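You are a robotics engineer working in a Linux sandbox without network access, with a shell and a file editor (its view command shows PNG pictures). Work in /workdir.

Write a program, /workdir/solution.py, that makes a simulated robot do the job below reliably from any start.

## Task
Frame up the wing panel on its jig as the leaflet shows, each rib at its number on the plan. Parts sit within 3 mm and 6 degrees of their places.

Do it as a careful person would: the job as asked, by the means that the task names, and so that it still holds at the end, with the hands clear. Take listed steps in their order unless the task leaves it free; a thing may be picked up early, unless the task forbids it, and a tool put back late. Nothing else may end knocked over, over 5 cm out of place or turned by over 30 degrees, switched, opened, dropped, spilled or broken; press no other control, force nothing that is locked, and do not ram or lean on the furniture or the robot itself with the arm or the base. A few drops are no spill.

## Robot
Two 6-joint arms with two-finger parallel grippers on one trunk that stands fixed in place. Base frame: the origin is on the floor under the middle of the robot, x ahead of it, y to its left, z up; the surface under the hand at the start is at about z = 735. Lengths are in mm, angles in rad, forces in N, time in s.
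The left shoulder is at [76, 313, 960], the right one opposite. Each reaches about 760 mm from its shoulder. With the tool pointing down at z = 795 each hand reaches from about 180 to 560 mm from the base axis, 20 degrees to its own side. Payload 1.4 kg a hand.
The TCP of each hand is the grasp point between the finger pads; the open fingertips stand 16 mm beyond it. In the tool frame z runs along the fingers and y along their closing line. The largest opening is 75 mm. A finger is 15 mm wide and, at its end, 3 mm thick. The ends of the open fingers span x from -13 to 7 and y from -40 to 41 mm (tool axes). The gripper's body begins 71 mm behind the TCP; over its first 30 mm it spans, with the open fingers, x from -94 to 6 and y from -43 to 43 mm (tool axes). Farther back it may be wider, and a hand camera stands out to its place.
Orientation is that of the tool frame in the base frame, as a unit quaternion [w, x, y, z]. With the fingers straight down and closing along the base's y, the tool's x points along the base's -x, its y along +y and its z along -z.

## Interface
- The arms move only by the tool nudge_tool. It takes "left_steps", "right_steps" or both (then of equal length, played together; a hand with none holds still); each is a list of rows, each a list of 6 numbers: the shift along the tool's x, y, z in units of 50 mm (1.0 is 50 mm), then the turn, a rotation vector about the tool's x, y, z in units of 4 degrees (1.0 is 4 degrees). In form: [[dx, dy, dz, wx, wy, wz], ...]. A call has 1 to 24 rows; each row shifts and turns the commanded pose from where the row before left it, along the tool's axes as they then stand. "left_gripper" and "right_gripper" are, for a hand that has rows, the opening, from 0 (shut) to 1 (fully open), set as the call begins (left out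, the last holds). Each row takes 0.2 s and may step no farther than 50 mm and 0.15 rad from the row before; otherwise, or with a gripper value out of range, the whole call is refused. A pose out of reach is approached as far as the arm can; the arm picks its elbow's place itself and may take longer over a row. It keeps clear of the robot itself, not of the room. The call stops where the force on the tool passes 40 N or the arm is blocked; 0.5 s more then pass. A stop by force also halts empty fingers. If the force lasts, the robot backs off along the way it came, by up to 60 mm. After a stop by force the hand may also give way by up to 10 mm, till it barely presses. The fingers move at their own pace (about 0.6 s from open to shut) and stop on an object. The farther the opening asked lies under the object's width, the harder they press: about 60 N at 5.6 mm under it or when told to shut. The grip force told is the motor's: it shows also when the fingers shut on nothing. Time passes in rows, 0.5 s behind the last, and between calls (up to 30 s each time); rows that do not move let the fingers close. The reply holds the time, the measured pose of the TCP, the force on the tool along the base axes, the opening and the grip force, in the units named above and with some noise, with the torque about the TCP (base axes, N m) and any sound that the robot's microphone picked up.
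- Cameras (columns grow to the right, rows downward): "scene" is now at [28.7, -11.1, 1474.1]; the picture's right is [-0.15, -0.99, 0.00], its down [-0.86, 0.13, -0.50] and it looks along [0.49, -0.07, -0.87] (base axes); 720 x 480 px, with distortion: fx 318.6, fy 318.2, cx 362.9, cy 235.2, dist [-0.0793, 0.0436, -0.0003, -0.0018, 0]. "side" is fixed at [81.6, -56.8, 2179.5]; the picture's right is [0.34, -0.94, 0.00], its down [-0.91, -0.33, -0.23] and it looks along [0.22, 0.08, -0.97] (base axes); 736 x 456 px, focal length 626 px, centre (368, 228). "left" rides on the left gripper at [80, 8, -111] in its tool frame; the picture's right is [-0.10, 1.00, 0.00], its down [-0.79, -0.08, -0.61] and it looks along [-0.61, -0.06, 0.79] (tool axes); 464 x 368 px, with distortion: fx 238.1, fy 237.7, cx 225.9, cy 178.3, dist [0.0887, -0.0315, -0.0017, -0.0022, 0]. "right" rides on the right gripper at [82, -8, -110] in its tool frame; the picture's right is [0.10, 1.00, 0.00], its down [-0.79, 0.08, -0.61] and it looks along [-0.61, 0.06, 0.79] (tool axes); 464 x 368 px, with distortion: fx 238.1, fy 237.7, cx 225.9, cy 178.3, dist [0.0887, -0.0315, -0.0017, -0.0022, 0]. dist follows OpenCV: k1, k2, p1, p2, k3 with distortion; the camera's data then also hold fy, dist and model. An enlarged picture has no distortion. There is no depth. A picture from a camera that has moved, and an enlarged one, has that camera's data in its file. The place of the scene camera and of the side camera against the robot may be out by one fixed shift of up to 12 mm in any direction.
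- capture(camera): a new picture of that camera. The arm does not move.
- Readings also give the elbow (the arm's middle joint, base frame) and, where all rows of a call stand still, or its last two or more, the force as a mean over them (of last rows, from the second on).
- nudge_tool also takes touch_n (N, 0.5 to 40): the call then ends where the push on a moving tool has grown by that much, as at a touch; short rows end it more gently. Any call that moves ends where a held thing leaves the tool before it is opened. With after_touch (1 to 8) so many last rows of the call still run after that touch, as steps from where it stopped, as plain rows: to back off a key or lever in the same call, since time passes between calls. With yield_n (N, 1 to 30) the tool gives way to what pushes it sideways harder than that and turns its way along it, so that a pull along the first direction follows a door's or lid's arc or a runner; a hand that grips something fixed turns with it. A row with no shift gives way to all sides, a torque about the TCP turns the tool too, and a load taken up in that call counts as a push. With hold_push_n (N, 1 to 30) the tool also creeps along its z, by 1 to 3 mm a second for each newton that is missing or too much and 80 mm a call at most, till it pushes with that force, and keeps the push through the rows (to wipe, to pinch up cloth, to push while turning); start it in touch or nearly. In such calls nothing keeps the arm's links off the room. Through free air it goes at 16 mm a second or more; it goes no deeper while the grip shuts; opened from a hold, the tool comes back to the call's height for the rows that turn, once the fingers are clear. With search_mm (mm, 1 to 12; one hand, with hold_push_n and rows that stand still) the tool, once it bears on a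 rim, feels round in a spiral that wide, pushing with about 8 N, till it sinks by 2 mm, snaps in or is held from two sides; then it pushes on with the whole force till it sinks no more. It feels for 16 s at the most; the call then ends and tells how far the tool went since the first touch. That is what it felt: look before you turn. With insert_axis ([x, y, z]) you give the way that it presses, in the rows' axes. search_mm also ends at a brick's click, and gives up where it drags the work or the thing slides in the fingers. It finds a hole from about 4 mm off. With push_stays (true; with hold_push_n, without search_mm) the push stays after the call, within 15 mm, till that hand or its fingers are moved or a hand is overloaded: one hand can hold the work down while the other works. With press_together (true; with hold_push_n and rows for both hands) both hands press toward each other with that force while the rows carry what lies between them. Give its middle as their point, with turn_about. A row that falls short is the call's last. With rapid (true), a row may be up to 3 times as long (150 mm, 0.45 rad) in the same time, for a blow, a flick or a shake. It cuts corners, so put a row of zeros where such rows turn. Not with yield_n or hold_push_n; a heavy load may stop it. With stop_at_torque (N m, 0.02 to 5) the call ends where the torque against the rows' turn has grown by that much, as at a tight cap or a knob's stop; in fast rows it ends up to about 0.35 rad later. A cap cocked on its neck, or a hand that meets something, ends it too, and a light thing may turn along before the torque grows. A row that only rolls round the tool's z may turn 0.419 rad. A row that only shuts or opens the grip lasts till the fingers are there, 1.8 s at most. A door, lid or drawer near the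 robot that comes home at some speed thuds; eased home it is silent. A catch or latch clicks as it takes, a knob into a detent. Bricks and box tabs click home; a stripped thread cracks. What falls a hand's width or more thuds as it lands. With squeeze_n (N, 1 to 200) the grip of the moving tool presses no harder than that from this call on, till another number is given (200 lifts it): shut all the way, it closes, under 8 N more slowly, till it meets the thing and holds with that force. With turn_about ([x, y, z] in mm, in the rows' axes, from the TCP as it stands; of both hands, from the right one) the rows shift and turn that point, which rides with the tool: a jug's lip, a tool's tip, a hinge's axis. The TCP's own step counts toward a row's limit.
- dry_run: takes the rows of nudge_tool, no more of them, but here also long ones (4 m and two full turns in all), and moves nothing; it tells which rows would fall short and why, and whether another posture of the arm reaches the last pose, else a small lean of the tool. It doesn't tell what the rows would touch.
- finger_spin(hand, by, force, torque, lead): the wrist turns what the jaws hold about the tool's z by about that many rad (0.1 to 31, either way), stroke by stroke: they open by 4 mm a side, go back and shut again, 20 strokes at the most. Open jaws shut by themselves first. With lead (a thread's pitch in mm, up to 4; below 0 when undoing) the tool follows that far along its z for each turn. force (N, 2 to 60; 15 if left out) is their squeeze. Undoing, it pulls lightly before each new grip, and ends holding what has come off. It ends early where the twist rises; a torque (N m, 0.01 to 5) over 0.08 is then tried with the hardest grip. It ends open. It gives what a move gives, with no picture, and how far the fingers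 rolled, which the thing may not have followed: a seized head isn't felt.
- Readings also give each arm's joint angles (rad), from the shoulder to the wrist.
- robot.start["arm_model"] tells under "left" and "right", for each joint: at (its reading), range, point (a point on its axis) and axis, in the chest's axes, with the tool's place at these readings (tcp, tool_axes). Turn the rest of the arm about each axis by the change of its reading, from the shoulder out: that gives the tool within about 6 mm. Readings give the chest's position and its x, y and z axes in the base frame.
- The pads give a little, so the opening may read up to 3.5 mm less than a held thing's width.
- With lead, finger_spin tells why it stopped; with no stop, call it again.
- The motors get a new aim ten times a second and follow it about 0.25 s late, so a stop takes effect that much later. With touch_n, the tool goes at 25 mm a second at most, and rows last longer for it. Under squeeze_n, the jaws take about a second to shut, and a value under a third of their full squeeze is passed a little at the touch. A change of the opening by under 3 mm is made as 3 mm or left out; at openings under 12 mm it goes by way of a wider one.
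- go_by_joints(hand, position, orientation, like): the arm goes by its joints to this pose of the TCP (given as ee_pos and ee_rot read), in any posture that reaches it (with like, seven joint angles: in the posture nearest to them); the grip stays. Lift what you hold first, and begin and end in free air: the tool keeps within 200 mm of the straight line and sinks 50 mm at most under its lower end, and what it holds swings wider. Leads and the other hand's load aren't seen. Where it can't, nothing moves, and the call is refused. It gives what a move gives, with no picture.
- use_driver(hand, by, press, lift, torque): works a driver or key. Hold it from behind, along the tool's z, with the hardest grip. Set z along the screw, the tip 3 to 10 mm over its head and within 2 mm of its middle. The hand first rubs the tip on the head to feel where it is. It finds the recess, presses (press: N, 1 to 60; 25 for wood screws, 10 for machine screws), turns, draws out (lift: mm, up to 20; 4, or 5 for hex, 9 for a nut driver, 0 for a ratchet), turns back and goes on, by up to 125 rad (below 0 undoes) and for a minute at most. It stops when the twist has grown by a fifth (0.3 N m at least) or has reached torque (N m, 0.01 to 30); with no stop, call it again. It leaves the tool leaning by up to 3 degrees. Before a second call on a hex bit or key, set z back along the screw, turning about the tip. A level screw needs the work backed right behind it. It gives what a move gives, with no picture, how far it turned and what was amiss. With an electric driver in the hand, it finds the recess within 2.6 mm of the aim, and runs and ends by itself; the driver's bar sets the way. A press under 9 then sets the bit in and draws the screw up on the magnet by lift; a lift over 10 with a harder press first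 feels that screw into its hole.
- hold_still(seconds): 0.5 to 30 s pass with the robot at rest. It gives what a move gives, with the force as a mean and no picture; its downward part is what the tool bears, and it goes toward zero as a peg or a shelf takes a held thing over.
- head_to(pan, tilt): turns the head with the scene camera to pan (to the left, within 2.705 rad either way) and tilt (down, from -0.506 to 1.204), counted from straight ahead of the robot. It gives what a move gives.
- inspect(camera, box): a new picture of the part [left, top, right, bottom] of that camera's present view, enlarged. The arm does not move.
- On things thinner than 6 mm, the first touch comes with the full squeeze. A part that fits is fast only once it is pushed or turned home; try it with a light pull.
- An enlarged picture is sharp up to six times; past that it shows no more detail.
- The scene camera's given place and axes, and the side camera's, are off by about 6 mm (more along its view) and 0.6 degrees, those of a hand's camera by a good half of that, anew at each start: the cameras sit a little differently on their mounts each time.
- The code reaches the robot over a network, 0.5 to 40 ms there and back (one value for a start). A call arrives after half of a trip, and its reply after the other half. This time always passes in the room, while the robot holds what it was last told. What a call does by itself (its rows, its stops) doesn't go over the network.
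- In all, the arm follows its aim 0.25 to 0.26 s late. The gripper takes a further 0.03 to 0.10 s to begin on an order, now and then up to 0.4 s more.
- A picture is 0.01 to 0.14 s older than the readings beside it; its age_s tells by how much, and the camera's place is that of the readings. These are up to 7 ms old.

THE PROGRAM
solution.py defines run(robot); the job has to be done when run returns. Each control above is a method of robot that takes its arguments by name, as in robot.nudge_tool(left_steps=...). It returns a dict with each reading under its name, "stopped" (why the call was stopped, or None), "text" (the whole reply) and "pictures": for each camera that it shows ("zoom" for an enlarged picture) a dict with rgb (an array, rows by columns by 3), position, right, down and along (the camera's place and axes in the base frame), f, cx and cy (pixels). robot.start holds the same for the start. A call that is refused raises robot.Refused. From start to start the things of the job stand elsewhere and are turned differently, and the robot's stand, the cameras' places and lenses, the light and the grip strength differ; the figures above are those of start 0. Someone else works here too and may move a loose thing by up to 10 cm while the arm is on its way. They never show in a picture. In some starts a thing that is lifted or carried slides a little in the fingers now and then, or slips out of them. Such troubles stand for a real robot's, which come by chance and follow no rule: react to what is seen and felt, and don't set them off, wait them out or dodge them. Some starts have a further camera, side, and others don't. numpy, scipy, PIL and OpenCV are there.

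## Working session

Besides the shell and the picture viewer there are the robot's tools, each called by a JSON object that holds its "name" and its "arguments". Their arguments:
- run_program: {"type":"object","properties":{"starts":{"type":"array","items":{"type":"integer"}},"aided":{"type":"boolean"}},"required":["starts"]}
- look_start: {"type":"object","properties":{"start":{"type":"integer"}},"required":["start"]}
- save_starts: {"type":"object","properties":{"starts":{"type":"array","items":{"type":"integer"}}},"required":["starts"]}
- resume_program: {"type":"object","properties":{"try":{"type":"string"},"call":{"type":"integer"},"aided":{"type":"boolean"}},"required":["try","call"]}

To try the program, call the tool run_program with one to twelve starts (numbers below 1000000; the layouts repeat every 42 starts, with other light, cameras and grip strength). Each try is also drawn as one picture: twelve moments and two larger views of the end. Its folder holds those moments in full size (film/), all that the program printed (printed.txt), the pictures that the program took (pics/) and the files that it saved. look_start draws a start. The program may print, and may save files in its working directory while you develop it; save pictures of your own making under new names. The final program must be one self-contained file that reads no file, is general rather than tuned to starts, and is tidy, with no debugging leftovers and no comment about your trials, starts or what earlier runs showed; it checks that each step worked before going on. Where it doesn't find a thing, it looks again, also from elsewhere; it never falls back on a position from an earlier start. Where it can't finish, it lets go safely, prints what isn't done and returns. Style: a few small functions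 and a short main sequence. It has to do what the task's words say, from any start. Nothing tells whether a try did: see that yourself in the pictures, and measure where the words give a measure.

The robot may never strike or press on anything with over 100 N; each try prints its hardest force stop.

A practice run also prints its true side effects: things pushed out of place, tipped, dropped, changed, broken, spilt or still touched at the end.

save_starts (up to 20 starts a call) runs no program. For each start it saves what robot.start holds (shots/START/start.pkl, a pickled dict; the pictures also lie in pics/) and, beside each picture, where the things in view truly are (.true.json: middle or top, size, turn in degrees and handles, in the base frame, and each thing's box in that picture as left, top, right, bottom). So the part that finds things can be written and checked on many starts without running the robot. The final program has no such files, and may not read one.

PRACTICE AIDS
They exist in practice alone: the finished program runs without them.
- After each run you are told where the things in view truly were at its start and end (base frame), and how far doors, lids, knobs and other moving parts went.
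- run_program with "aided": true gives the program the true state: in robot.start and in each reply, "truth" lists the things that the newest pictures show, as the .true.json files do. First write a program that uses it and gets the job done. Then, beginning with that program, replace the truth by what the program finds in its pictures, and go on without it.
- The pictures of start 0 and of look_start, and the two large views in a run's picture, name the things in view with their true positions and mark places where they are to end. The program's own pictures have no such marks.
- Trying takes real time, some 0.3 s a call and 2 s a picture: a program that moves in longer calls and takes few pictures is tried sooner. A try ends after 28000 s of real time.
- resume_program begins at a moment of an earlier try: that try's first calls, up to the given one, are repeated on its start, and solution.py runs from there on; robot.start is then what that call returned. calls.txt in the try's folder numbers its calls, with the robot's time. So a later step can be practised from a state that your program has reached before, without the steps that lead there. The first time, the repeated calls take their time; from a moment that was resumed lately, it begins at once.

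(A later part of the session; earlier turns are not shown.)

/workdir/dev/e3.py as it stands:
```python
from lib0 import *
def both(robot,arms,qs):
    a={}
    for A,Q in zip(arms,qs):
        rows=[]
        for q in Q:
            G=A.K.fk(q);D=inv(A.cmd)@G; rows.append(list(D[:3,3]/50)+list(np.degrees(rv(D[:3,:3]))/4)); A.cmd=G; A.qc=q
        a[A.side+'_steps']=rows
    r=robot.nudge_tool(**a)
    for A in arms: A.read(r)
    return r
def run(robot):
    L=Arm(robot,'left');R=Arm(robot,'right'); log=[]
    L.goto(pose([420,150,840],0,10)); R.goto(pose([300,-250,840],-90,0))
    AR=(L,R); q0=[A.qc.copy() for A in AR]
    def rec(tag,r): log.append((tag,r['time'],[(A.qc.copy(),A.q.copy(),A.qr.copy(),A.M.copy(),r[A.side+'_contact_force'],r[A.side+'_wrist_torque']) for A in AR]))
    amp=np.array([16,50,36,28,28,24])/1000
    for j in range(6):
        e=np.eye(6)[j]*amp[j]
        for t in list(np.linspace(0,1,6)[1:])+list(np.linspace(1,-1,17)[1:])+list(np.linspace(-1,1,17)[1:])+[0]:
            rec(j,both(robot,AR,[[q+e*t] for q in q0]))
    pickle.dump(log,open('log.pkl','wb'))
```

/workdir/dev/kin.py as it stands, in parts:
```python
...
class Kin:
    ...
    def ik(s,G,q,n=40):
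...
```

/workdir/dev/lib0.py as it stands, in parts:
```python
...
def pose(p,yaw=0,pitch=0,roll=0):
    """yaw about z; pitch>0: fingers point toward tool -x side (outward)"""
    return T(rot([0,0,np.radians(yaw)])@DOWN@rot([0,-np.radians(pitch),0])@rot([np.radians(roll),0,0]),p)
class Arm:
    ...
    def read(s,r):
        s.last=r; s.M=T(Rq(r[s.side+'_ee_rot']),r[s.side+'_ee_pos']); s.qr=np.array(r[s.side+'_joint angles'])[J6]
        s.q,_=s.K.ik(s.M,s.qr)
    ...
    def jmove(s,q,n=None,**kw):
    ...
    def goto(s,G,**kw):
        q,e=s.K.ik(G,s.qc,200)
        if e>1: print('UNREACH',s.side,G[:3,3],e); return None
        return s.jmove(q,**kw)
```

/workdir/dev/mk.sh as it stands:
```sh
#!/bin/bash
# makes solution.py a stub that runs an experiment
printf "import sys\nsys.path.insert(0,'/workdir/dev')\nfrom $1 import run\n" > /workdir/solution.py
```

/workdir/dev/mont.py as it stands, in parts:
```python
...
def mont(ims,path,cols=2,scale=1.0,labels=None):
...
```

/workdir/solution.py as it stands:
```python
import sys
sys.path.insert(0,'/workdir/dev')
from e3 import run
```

View /workdir/pics/m.png

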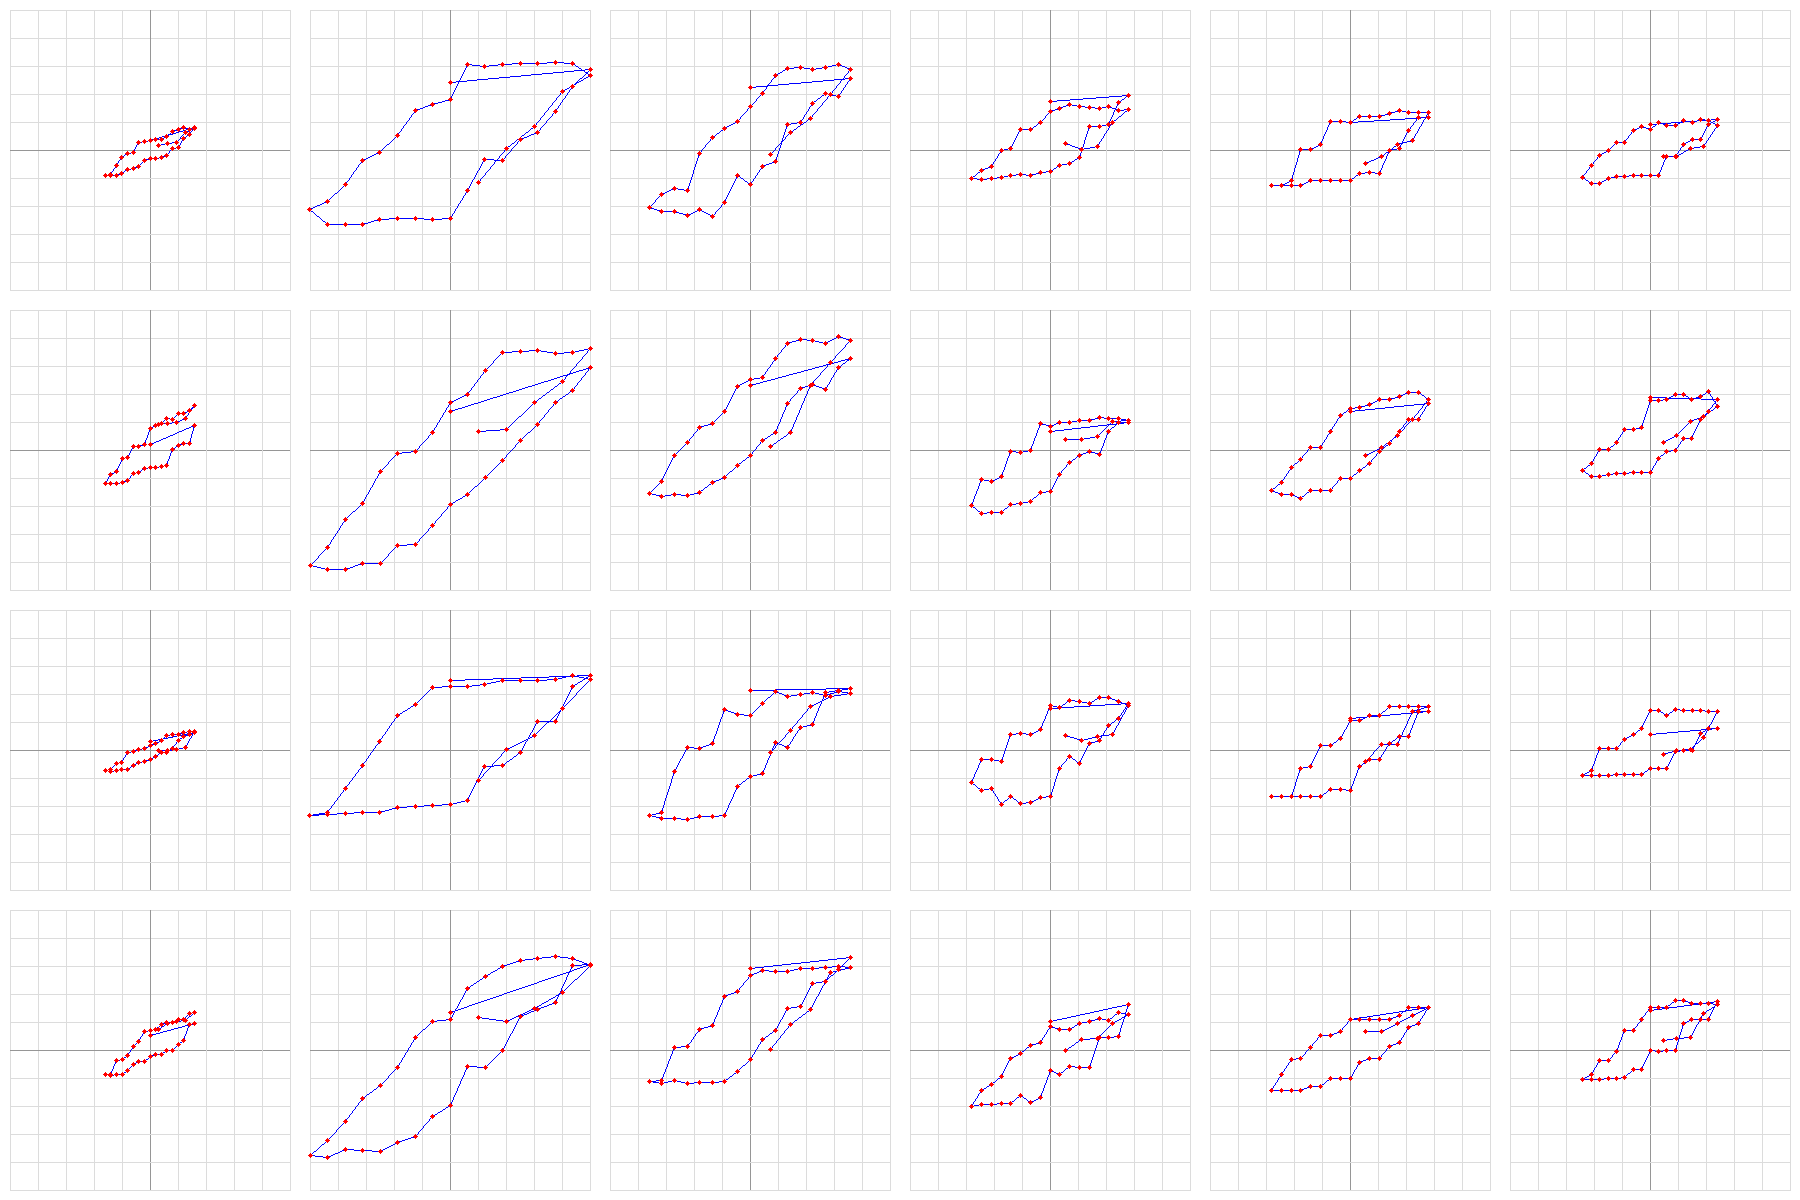

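```bash
cd /workdir/dev && cat > e4.py <<'EOF'
from e3 import *
def run(robot):
    L=Arm(robot,'left');R=Arm(robot,'right'); log=[]
    L.goto(pose([420,150,850],0,10)); R.goto(pose([300,-250,850],-90,0))
    AR=(L,R); q0=[A.qc.copy() for A in AR]
    rng=np.random.default_rng(0)
    d=np.array([7,24,16,13,13,11])/1000
    def test(name,seq,n=8):
        E=[[],[]];P=[[],[]]
        for i in range(n):
            qs=[q+rng.normal(size=6)*0.005 for q in q0]
            both(robot,AR,[[q+s*d for s in seq] for q in qs])
            for a,A in enumerate(AR):
                E[a].append((A.q+A.qr)/2-qs[a]); P[a].append(A.M[:3,3]-A.K.fk(qs[a])[:3,3])
        for a in range(2): print(name,a,'mean',np.round(np.mean(E[a],0)*1000,1),'sd',np.round(np.std(E[a],0)*1000,1),'tcp sd',np.round(np.std(P[a],0),2))
    test('run1',[3,3,3,0])
    test('run3',[3,3,3,2,1,0])
    test('run6',[3,3,3,2.5,2,1.5,1,.5,0])
    test('dith1',[(-1)**i*a for i,a in enumerate(np.linspace(3,0.5,20))]+[0])
    test('dith1b',[(-1)**i*a for i,a in enumerate(np.linspace(2,0.8,14))]+[0])
    test('dith2',[(-1)**(i//2)*a for i,a in enumerate(np.linspace(2,0.5,22))]+[0])
    test('dith3',[(-1)**i*a for i,a in enumerate(np.linspace(4,1,10))]+[0])
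    for amp in (0.8,1.0,1.2,1.4,1.6,1.8,2.0,2.3):
        for sg in (1,-1):
            qs=[(A.q+A.qr)/2 for A in AR]
            both(robot,AR,[[q,q+sg*amp*d,q] for q in qs])
            print('pulse',amp*sg,[np.round(((A.q+A.qr)/2-q)*1000,0) for A,q in zip(AR,qs)])
EOF
./mk.sh e4
```

```text
(no output)
```

{"name": "run_program", "arguments": {"starts": [1], "aided": true}}

```text
start 1: the program crashed; ended at 5 s after 3 calls; force stops 0; side effects: none; picture: runs/008_start1/film.png
truly, at the start (base frame, mm): wing jig middle [443.0, 30.0, 761.0], turned -90.0 degrees; leading edge strip middle [630.0, 36.0, 767.0], turned -93.0 degrees; trailing edge strip middle [584.0, 36.0, 762.0], turned -84.0 degrees; slotted spar web middle [309.0, 40.0, 756.0], turned -90.0 degrees; numbered rib middle [411.0, -315.0, 759.0], turned -180.0 degrees; numbered rib middle [411.0, 382.0, 759.0], turned 180.0 degrees; numbered rib middle [523.0, -312.0, 758.0], turned 180.0 degrees; numbered rib middle [523.0, 384.0, 758.0], turned 180.0 degrees; numbered rib middle [355.0, -310.0, 758.0], turned -180.0 degrees; numbered rib middle [355.0, 387.0, 757.0], turned -180.0 degrees; numbered rib middle [467.0, -307.0, 757.0], turned 180.0 degrees; numbered rib middle [467.0, 389.0, 756.0], turned 180.0 degrees; numbered rib middle [579.0, 390.0, 756.0], turned 180.0 degrees; top spar middle [277.0, 30.0, 762.0], turned -90.0 degrees; wing tip block middle [586.0, -284.0, 753.0], turned -4.0 degrees; green project board middle [455.0, 30.0, 747.0], turned -90.0 degrees
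truly, at the end (base frame, mm): wing jig middle [443.0, 30.0, 761.0], turned -90.0 degrees; leading edge strip middle [630.0, 36.0, 767.0], turned -93.0 degrees; trailing edge strip middle [584.0, 36.0, 762.0], turned -84.0 degrees; slotted spar web middle [309.0, 40.0, 756.0], turned -90.0 degrees; numbered rib middle [411.0, -315.0, 759.0], turned -180.0 degrees; numbered rib middle [411.0, 382.0, 759.0], turned 180.0 degrees; numbered rib middle [523.0, -312.0, 758.0], turned 180.0 degrees; numbered rib middle [523.0, 384.0, 758.0], turned 180.0 degrees; numbered rib middle [355.0, -310.0, 758.0], turned -180.0 degrees; numbered rib middle [355.0, 387.0, 757.0], turned -180.0 degrees; numbered rib middle [467.0, -307.0, 757.0], turned 180.0 degrees; numbered rib middle [467.0, 389.0, 756.0], turned 180.0 degrees; numbered rib middle [579.0, 390.0, 756.0], turned 180.0 degrees; top spar middle [277.0, 30.0, 762.0], turned -90.0 degrees; wing tip block middle [586.0, -284.0, 753.0], turned -4.0 degrees; green project board middle [455.0, 30.0, 747.0], turned -90.0 degrees
Traceback (most recent call last):
  File "/workdir/dev/e4.py", line 16, in run
    test('run1',[3,3,3,0])
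    ~~~~^^^^^^^^^^^^^^^^^^
  File "/workdir/dev/e4.py", line 12, in test
    both(robot,AR,[[q+s*d for s in seq] for q in qs])
    ~~~~^^^^^^^^^^^^^^^^^^^^^^^^^^^^^^^^^^^^^^^^^^^^^
  File "/workdir/dev/e3.py", line 9, in both
    r=robot.nudge_tool(**a)
Refused: row 1 steps farther than a row can; nothing moved
```

```bash
cd /workdir/dev; cat $(ls -d ../runs/* | tail -1)/printed.txt
```

```text
Traceback (most recent call last):
  File "/workdir/dev/e4.py", line 16, in run
    test('run1',[3,3,3,0])
    ~~~~^^^^^^^^^^^^^^^^^^
  File "/workdir/dev/e4.py", line 12, in test
    both(robot,AR,[[q+s*d for s in seq] for q in qs])
    ~~~~^^^^^^^^^^^^^^^^^^^^^^^^^^^^^^^^^^^^^^^^^^^^^
  File "/workdir/dev/e3.py", line 9, in both
    r=robot.nudge_tool(**a)
Refused: row 1 steps farther than a row can; nothing moved
```

```bash
cd /workdir/dev && sed -i 's/d=np.array(\[7,24,16,13,13,11\])/d=np.array([7,24,-16,-13,13,11])/; s/np.linspace(4,1,10)/np.linspace(3.5,1,10)/' e4.py
```

```text
(no output)
```

{"name": "run_program", "arguments": {"starts": [1], "aided": true}}

```text
start 1: the program crashed; ended at 157 s after 51 calls; force stops 0; side effects: none; picture: runs/009_start1/film.png
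truly, at the start (base frame, mm): wing jig middle [443.0, 30.0, 761.0], turned -90.0 degrees; leading edge strip middle [630.0, 36.0, 767.0], turned -93.0 degrees; trailing edge strip middle [584.0, 36.0, 762.0], turned -84.0 degrees; slotted spar web middle [309.0, 40.0, 756.0], turned -90.0 degrees; numbered rib middle [411.0, -315.0, 759.0], turned -180.0 degrees; numbered rib middle [411.0, 382.0, 759.0], turned 180.0 degrees; numbered rib middle [523.0, -312.0, 758.0], turned 180.0 degrees; numbered rib middle [523.0, 384.0, 758.0], turned 180.0 degrees; numbered rib middle [355.0, -310.0, 758.0], turned -180.0 degrees; numbered rib middle [355.0, 387.0, 757.0], turned -180.0 degrees; numbered rib middle [467.0, -307.0, 757.0], turned 180.0 degrees; numbered rib middle [467.0, 389.0, 756.0], turned 180.0 degrees; numbered rib middle [579.0, 390.0, 756.0], turned 180.0 degrees; top spar middle [277.0, 30.0, 762.0], turned -90.0 degrees; wing tip block middle [586.0, -284.0, 753.0], turned -4.0 degrees; green project board middle [455.0, 30.0, 747.0], turned -90.0 degrees
truly, at the end (base frame, mm): wing jig middle [443.0, 30.0, 761.0], turned -90.0 degrees; leading edge strip middle [630.0, 36.0, 767.0], turned -93.0 degrees; trailing edge strip middle [584.0, 36.0, 762.0], turned -84.0 degrees; slotted spar web middle [309.0, 40.0, 756.0], turned -90.0 degrees; numbered rib middle [411.0, -315.0, 759.0], turned -180.0 degrees; numbered rib middle [411.0, 382.0, 759.0], turned 180.0 degrees; numbered rib middle [523.0, -312.0, 758.0], turned 180.0 degrees; numbered rib middle [523.0, 384.0, 758.0], turned 180.0 degrees; numbered rib middle [355.0, -310.0, 758.0], turned -180.0 degrees; numbered rib middle [355.0, 387.0, 757.0], turned -180.0 degrees; numbered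 rib middle [467.0, -307.0, 757.0], turned 180.0 degrees; numbered rib middle [467.0, 389.0, 756.0], turned 180.0 degrees; numbered rib middle [579.0, 390.0, 756.0], turned 180.0 degrees; top spar middle [277.0, 30.0, 762.0], turned -90.0 degrees; wing tip block middle [586.0, -284.0, 753.0], turned -4.0 degrees; green project board middle [455.0, 30.0, 747.0], turned -90.0 degrees
run1 0 mean [  6.8  30.  -13.3 -16.4  12.2  13.2] sd [1.5 2.3 2.7 2.4 2.1 1.7] tcp sd [0.63 0.57 0.89]
run1 1 mean [  8.6  14.8 -15.9 -15.2  15.9  13.6] sd [3.2 3.3 1.9 4.3 2.3 3.5] tcp sd [0.57 0.58 0.71]
run3 0 mean [  8.2  28.6 -16.  -13.5  11.2  13.5] sd [1.  3.3 4.3 2.7 1.1 2.1] tcp sd [0.65 0.39 0.47]
run3 1 mean [  7.5  18.9 -15.  -13.3  12.8  10.5] sd [1.3 2.  1.7 2.1 1.3 2.2] tcp sd [0.62 0.38 0.28]
run6 0 mean [  8.1  25.9 -13.4 -15.   10.2  12.5] sd [0.9 2.3 3.5 2.9 1.9 2.4] tcp sd [0.54 0.26 0.28]
run6 1 mean [  7.9  17.2 -12.9 -14.   15.1  10.7] sd [2.1 2.3 1.5 1.4 2.1 3. ] tcp sd [0.24 0.4  0.27]
dith1 0 mean [ 1.2  6.4  4.4 -2.5 -0.4  3. ] sd [1.9 2.  3.7 2.4 1.  1.6] tcp sd [0.85 0.77 0.53]
dith1 1 mean [ 1.3  5.2 -0.7 -3.5  3.  -0.8] sd [1.7 1.6 1.4 1.2 1.2 0.8] tcp sd [0.31 0.41 0.3 ]
dith1b 0 mean [ 1.3  8.7 -0.8 -1.3  0.5  0.8] sd [2.6 4.9 3.1 2.5 2.4 4.2] tcp sd [1.54 1.18 1.91]
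dith1b 1 mean [-0.3  7.1 -4.6 -0.1  2.6 -2.1] sd [2.  1.6 3.7 2.9 3.9 1.6] tcp sd [0.98 0.97 0.61]
dith2 0 mean [ 5.3  5.5  2.5 -2.7  2.   3.4] sd [1.3 2.3 2.9 2.  1.1 1.3] tcp sd [0.6  0.48 0.66]
dith2 1 mean [ 2.2  4.1  2.7 -2.2  1.6 -1.6] sd [1.7 1.6 2.1 3.2 0.8 1.1] tcp sd [0.47 0.41 0.61]
Traceback (most recent call last):
  File "/workdir/dev/e4.py", line 22, in run
    test('dith3',[(-1)**i*a for i,a in enumerate(np.linspace(3.5,1,10))]+[0])
    ~~~~^^^^^^^^^^^^^^^^^^^^^^^^^^^^^^^^^^^^^^^^^^^^^^^^^^^^^^^^^^^^^^^^^^^^^
  File "/workdir/dev/e4.py", line 12, in test
    both(robot,AR,[[q+s*d for s in seq] for q in qs])
    ~~~~^^^^^^^^^^^^^^^^^^^^^^^^^^^^^^^^^^^^^^^^^^^^^
  File "/workdir/dev/e3.py", line 9, in both
    r=robot.nudge_tool(**a)
Refused: row 2 steps farther than a row can; nothing moved
```

```bash
cd /workdir/dev; cat $(ls -d ../runs/* | tail -1)/printed.txt | sed 's/array//g' | head -14
```

```text
run1 0 mean [  6.8  30.  -13.3 -16.4  12.2  13.2] sd [1.5 2.3 2.7 2.4 2.1 1.7] tcp sd [0.63 0.57 0.89]
run1 1 mean [  8.6  14.8 -15.9 -15.2  15.9  13.6] sd [3.2 3.3 1.9 4.3 2.3 3.5] tcp sd [0.57 0.58 0.71]
run3 0 mean [  8.2  28.6 -16.  -13.5  11.2  13.5] sd [1.  3.3 4.3 2.7 1.1 2.1] tcp sd [0.65 0.39 0.47]
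run3 1 mean [  7.5  18.9 -15.  -13.3  12.8  10.5] sd [1.3 2.  1.7 2.1 1.3 2.2] tcp sd [0.62 0.38 0.28]
run6 0 mean [  8.1  25.9 -13.4 -15.   10.2  12.5] sd [0.9 2.3 3.5 2.9 1.9 2.4] tcp sd [0.54 0.26 0.28]
run6 1 mean [  7.9  17.2 -12.9 -14.   15.1  10.7] sd [2.1 2.3 1.5 1.4 2.1 3. ] tcp sd [0.24 0.4  0.27]
dith1 0 mean [ 1.2  6.4  4.4 -2.5 -0.4  3. ] sd [1.9 2.  3.7 2.4 1.  1.6] tcp sd [0.85 0.77 0.53]
dith1 1 mean [ 1.3  5.2 -0.7 -3.5  3.  -0.8] sd [1.7 1.6 1.4 1.2 1.2 0.8] tcp sd [0.31 0.41 0.3 ]
dith1b 0 mean [ 1.3  8.7 -0.8 -1.3  0.5  0.8] sd [2.6 4.9 3.1 2.5 2.4 4.2] tcp sd [1.54 1.18 1.91]
dith1b 1 mean [-0.3  7.1 -4.6 -0.1  2.6 -2.1] sd [2.  1.6 3.7 2.9 3.9 1.6] tcp sd [0.98 0.97 0.61]
dith2 0 mean [ 5.3  5.5  2.5 -2.7  2.   3.4] sd [1.3 2.3 2.9 2.  1.1 1.3] tcp sd [0.6  0.48 0.66]
dith2 1 mean [ 2.2  4.1  2.7 -2.2  1.6 -1.6] sd [1.7 1.6 2.1 3.2 0.8 1.1] tcp sd [0.47 0.41 0.61]
Traceback (most recent call last):
```

```bash
cd /workdir/dev && cat > e5.py <<'EOF'
from lib0 import *
def run(robot):
    L=Arm(robot,'left');R=Arm(robot,'right'); out=[]
    j=[t for t in robot.start['truth'] if t['name']=='wing jig'][0]['centre']; C=np.array([j[0],j[1],759.])
    def shot(A,boxes,tag):
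        for b in boxes:
            r=robot.inspect(camera=A.side,box=b); A.read(r)
            p=r['pictures']['zoom']
            out.append((tag,A.side,A.M,(A.q+A.qr)/2,b,p,A.qc))
    def sc(P,w):
        s=robot.start['pictures']['scene']; X=np.array(P)-s['position']; z=X@s['along']
        u=X@s['right']/z*s['f']+s['cx'];v=X@s['down']/z*s['f']+s['cy'];h=w/z*s['f']/2
        p=robot.inspect(camera='scene',box=[u-h,v-h*2/3,u+h,v+h*2/3])['pictures']['zoom']; out.append(('scene','scene',None,None,None,p,None))
    R.goto(pose([150,-480,1020],-30));L.goto(pose([150,480,1020],30))
    sc(C,560); sc(C+[0,120,0],330); sc(C+[0,-120,0],330); sc(C,1050)
    rng=np.random.default_rng(1)
    for A,sg in ((L,1),(R,-1)):
        n=0; A.goto(pose(C+[-50,sg*200,150]))
        while n<18:
            yaw=rng.choice([0,0,-90,90,45*sg])+rng.uniform(-10,10); pit=rng.uniform(-10,25); ro=rng.uniform(-10,10)
            p=C+[rng.uniform(-40,70),sg*rng.uniform(-80,170),rng.uniform(60,110)]
            G=pose(p,yaw,pit,ro); q,e=A.K.ik(G,A.qc,100)
            look=G[:3,3]+G[:3,:3]@[35,0,60]-C
            if e>0.5 or q[2]<0.5 or abs(look[0])>70 or abs(look[1])>170: continue
            A.jmove(q); shot(A,[[40,0,424,200]],'cal'); n+=1
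        A.goto(pose(C+[-50,sg*200,150])); A.goto(pose([150,sg*480,1020],sg*30))
    pickle.dump((C,robot.start['arm_model'],out),open('out.pkl','wb'))
EOF
./mk.sh e5
```

```text
(no output)
```

{"name": "run_program", "arguments": {"starts": [0,12], "aided": true}}

```text
start 0: the program crashed; ended at 12 s after 9 calls; force stops 0; side effects: none; picture: runs/010_start0/film.png
truly, at the start (base frame, mm): wing jig middle [443.0, -20.0, 761.0], turned -90.0 degrees; leading edge strip middle [630.0, -14.0, 767.0], turned -93.0 degrees; trailing edge strip middle [584.0, -14.0, 762.0], turned -84.0 degrees; slotted spar web middle [309.0, -10.0, 756.0], turned -90.0 degrees; numbered rib middle [411.0, -365.0, 759.0], turned -180.0 degrees; numbered rib middle [411.0, 332.0, 759.0], turned 180.0 degrees; numbered rib middle [523.0, -362.0, 758.0], turned 180.0 degrees; numbered rib middle [523.0, 334.0, 758.0], turned 180.0 degrees; numbered rib middle [355.0, -360.0, 758.0], turned -180.0 degrees; numbered rib middle [355.0, 337.0, 757.0], turned -180.0 degrees; numbered rib middle [467.0, -357.0, 757.0], turned 180.0 degrees; numbered rib middle [467.0, 339.0, 756.0], turned 180.0 degrees; numbered rib middle [579.0, 340.0, 756.0], turned 180.0 degrees; top spar middle [277.0, -20.0, 762.0], turned -90.0 degrees; wing tip block middle [586.0, -334.0, 753.0], turned -4.0 degrees; carbon arm middle [199.0, 684.0, 952.0], turned 3.0 degrees
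truly, at the end (base frame, mm): wing jig middle [443.0, -20.0, 761.0], turned -90.0 degrees; leading edge strip middle [630.0, -14.0, 767.0], turned -93.0 degrees; trailing edge strip middle [584.0, -14.0, 762.0], turned -84.0 degrees; slotted spar web middle [309.0, -10.0, 756.0], turned -90.0 degrees; numbered rib middle [411.0, -365.0, 759.0], turned -180.0 degrees; numbered rib middle [411.0, 332.0, 759.0], turned 180.0 degrees; numbered rib middle [523.0, -362.0, 758.0], turned 180.0 degrees; numbered rib middle [523.0, 334.0, 758.0], turned 180.0 degrees; numbered rib middle [355.0, -360.0, 758.0], turned -180.0 degrees; numbered rib middle [355.0, 337.0, 757.0], turned -180.0 degrees; numbered rib middle [467.0, -357.0, 757.0], turned 180.0 degrees; numbered rib middle [467.0, 339.0, 756.0], turned 180.0 degrees; numbered rib middle [579.0, 340.0, 756.0], turned 180.0 degrees; top spar middle [277.0, -20.0, 762.0], turned -90.0 degrees; wing tip block middle [586.0, -334.0, 753.0], turned -4.0 degrees; green project board middle [455.0, -20.0, 747.0], turned -90.0 degrees
Traceback (most recent call last):
  File "/workdir/dev/e5.py", line 25, in run
    A.jmove(q); shot(A,[[40,0,424,200]],'cal'); n+=1
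                ~~~~^^^^^^^^^^^^^^^^^^^^^^^^^^
  File "/workdir/dev/e5.py", line 7, in shot
    r=robot.inspect(camera=A.side,box=b); A.read(r)
                                          ~~~~~~^^^
  File "/workdir/dev/lib0.py", line 11, in read
    s.last=r; s.M=T(Rq(r[s.side+'_ee_rot']),r[s.side+'_ee_pos']); s.qr=np.array(r[s.side+'_joint angles'])[J6]
                       ~^^^^^^^^^^^^^^^^^^
KeyError: 'left_ee_rot'

start 12: the program crashed; ended at 13 s after 9 calls; force stops 0; side effects: none; picture: runs/010_start12/film.png
truly, at the start (base frame, mm): wing jig middle [493.0, -20.0, 761.0], turned -90.0 degrees; leading edge strip middle [680.0, -14.0, 767.0], turned -93.0 degrees; trailing edge strip middle [634.0, -14.0, 762.0], turned -84.0 degrees; slotted spar web middle [359.0, -10.0, 756.0], turned -90.0 degrees; numbered rib middle [461.0, -365.0, 759.0], turned -180.0 degrees; numbered rib middle [461.0, 332.0, 759.0], turned 180.0 degrees; numbered rib middle [573.0, -362.0, 758.0], turned 180.0 degrees; numbered rib middle [573.0, 334.0, 758.0], turned 180.0 degrees; numbered rib middle [405.0, -360.0, 758.0], turned -180.0 degrees; numbered rib middle [405.0, 337.0, 757.0], turned -180.0 degrees; numbered rib middle [517.0, -357.0, 757.0], turned 180.0 degrees; numbered rib middle [517.0, 339.0, 756.0], turned 180.0 degrees; numbered rib middle [629.0, 340.0, 756.0], turned 180.0 degrees; top spar middle [327.0, -20.0, 762.0], turned -90.0 degrees; wing tip block middle [636.0, -334.0, 753.0], turned -4.0 degrees; green project board middle [505.0, -20.0, 747.0], turned -90.0 degrees
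truly, at the end (base frame, mm): wing jig middle [493.0, -20.0, 761.0], turned -90.0 degrees; leading edge strip middle [680.0, -14.0, 767.0], turned -93.0 degrees; trailing edge strip middle [634.0, -14.0, 762.0], turned -84.0 degrees; slotted spar web middle [359.0, -10.0, 756.0], turned -90.0 degrees; numbered rib middle [461.0, -365.0, 759.0], turned -180.0 degrees; numbered rib middle [461.0, 332.0, 759.0], turned 180.0 degrees; numbered rib middle [573.0, -362.0, 758.0], turned 180.0 degrees; numbered rib middle [573.0, 334.0, 758.0], turned 180.0 degrees; numbered rib middle [405.0, -360.0, 758.0], turned -180.0 degrees; numbered rib middle [405.0, 337.0, 757.0], turned -180.0 degrees; numbered rib middle [517.0, -357.0, 757.0], turned 180.0 degrees; numbered rib middle [517.0, 339.0, 756.0], turned 180.0 degrees; numbered rib middle [629.0, 340.0, 756.0], turned 180.0 degrees; top spar middle [327.0, -20.0, 762.0], turned -90.0 degrees; wing tip block middle [636.0, -334.0, 753.0], turned -4.0 degrees; green project board middle [505.0, -20.0, 747.0], turned -90.0 degrees
Traceback (most recent call last):
  File "/workdir/dev/e5.py", line 25, in run
    A.jmove(q); shot(A,[[40,0,424,200]],'cal'); n+=1
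                ~~~~^^^^^^^^^^^^^^^^^^^^^^^^^^
  File "/workdir/dev/e5.py", line 7, in shot
    r=robot.inspect(camera=A.side,box=b); A.read(r)
                                          ~~~~~~^^^
  File "/workdir/dev/lib0.py", line 11, in read
    s.last=r; s.M=T(Rq(r[s.side+'_ee_rot']),r[s.side+'_ee_pos']); s.qr=np.array(r[s.side+'_joint angles'])[J6]
                       ~^^^^^^^^^^^^^^^^^^
KeyError: 'left_ee_rot'
```

```bash
cd /workdir/dev && sed -i 's/box=b); A.read(r)/box=b)/' e5.py
```

```text
(no output)
```

{"name": "run_program", "arguments": {"starts": [0,12], "aided": true}}

```text
start 0: the program ran to its end; ended at 109 s after 84 calls; force stops 0; side effects: none; picture: runs/011_start0/film.png
truly, at the start (base frame, mm): wing jig middle [443.0, -20.0, 761.0], turned -90.0 degrees; leading edge strip middle [630.0, -14.0, 767.0], turned -93.0 degrees; trailing edge strip middle [584.0, -14.0, 762.0], turned -84.0 degrees; slotted spar web middle [309.0, -10.0, 756.0], turned -90.0 degrees; numbered rib middle [411.0, -365.0, 759.0], turned -180.0 degrees; numbered rib middle [411.0, 332.0, 759.0], turned 180.0 degrees; numbered rib middle [523.0, -362.0, 758.0], turned 180.0 degrees; numbered rib middle [523.0, 334.0, 758.0], turned 180.0 degrees; numbered rib middle [355.0, -360.0, 758.0], turned -180.0 degrees; numbered rib middle [355.0, 337.0, 757.0], turned -180.0 degrees; numbered rib middle [467.0, -357.0, 757.0], turned 180.0 degrees; numbered rib middle [467.0, 339.0, 756.0], turned 180.0 degrees; numbered rib middle [579.0, 340.0, 756.0], turned 180.0 degrees; top spar middle [277.0, -20.0, 762.0], turned -90.0 degrees; wing tip block middle [586.0, -334.0, 753.0], turned -4.0 degrees; carbon arm middle [199.0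, 684.0, 952.0], turned 3.0 degrees
truly, at the end (base frame, mm): wing jig middle [443.0, -20.0, 761.0], turned -90.0 degrees; leading edge strip middle [630.0, -14.0, 767.0], turned -93.0 degrees; trailing edge strip middle [584.0, -14.0, 762.0], turned -84.0 degrees; slotted spar web middle [309.0, -10.0, 756.0], turned -90.0 degrees; numbered rib middle [411.0, -365.0, 759.0], turned -180.0 degrees; numbered rib middle [411.0, 332.0, 759.0], turned 180.0 degrees; numbered rib middle [523.0, -362.0, 758.0], turned 180.0 degrees; numbered rib middle [523.0, 334.0, 758.0], turned 180.0 degrees; numbered rib middle [355.0, -360.0, 758.0], turned -180.0 degrees; numbered rib middle [355.0, 337.0, 757.0], turned -180.0 degrees; numbered rib middle [467.0, -357.0, 757.0], turned 180.0 degrees; numbered rib middle [467.0, 339.0, 756.0], turned 180.0 degrees; numbered rib middle [579.0, 340.0, 756.0], turned 180.0 degrees; top spar middle [277.0, -20.0, 762.0], turned -90.0 degrees; wing tip block middle [586.0, -334.0, 753.0], turned -4.0 degrees; carbon arm middle [199.0, 684.0, 952.0], turned 3.0 degrees

start 12: the program ran to its end; ended at 133 s after 85 calls; force stops 0; side effects: none; picture: runs/011_start12/film.png
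truly, at the start (base frame, mm): wing jig middle [493.0, -20.0, 761.0], turned -90.0 degrees; leading edge strip middle [680.0, -14.0, 767.0], turned -93.0 degrees; trailing edge strip middle [634.0, -14.0, 762.0], turned -84.0 degrees; slotted spar web middle [359.0, -10.0, 756.0], turned -90.0 degrees; numbered rib middle [461.0, -365.0, 759.0], turned -180.0 degrees; numbered rib middle [461.0, 332.0, 759.0], turned 180.0 degrees; numbered rib middle [573.0, -362.0, 758.0], turned 180.0 degrees; numbered rib middle [573.0, 334.0, 758.0], turned 180.0 degrees; numbered rib middle [405.0, -360.0, 758.0], turned -180.0 degrees; numbered rib middle [405.0, 337.0, 757.0], turned -180.0 degrees; numbered rib middle [517.0, -357.0, 757.0], turned 180.0 degrees; numbered rib middle [517.0, 339.0, 756.0], turned 180.0 degrees; numbered rib middle [629.0, 340.0, 756.0], turned 180.0 degrees; top spar middle [327.0, -20.0, 762.0], turned -90.0 degrees; wing tip block middle [636.0, -334.0, 753.0], turned -4.0 degrees; green project board middle [505.0, -20.0, 747.0], turned -90.0 degrees
truly, at the end (base frame, mm): wing jig middle [493.0, -20.0, 761.0], turned -90.0 degrees; leading edge strip middle [680.0, -14.0, 767.0], turned -93.0 degrees; trailing edge strip middle [634.0, -14.0, 762.0], turned -84.0 degrees; slotted spar web middle [359.0, -10.0, 756.0], turned -90.0 degrees; numbered rib middle [461.0, -365.0, 759.0], turned -180.0 degrees; numbered rib middle [461.0, 332.0, 759.0], turned 180.0 degrees; numbered rib middle [573.0, -362.0, 758.0], turned 180.0 degrees; numbered rib middle [573.0, 334.0, 758.0], turned 180.0 degrees; numbered rib middle [405.0, -360.0, 758.0], turned -180.0 degrees; numbered rib middle [405.0, 337.0, 757.0], turned -180.0 degrees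; numbered rib middle [517.0, -357.0, 757.0], turned 180.0 degrees; numbered rib middle [517.0, 339.0, 756.0], turned 180.0 degrees; numbered rib middle [629.0, 340.0, 756.0], turned 180.0 degrees; top spar middle [327.0, -20.0, 762.0], turned -90.0 degrees; wing tip block middle [636.0, -334.0, 753.0], turned -4.0 degrees; carbon arm middle [249.0, 684.0, 952.0], turned 3.0 degrees
```

```bash
cd /workdir/dev; ls ../runs; python3 -c "
import pickle;from mont import *
C,m,o=pickle.load(open('../runs/011_start12/out.pkl','rb'))
ix=[1,3,4,5,6,7,8,22,23,24,25,26]
mont([cv2.resize(o[i][5]['rgb'],(464,374)) for i in ix],'../pics/m.png',4,0.85,labels=ix)"
```

```text
002_start0
005_start0
006_start0
007_start0
007_start1
008_start1
009_start1
010_start0
010_start12
011_start0
011_start12
```

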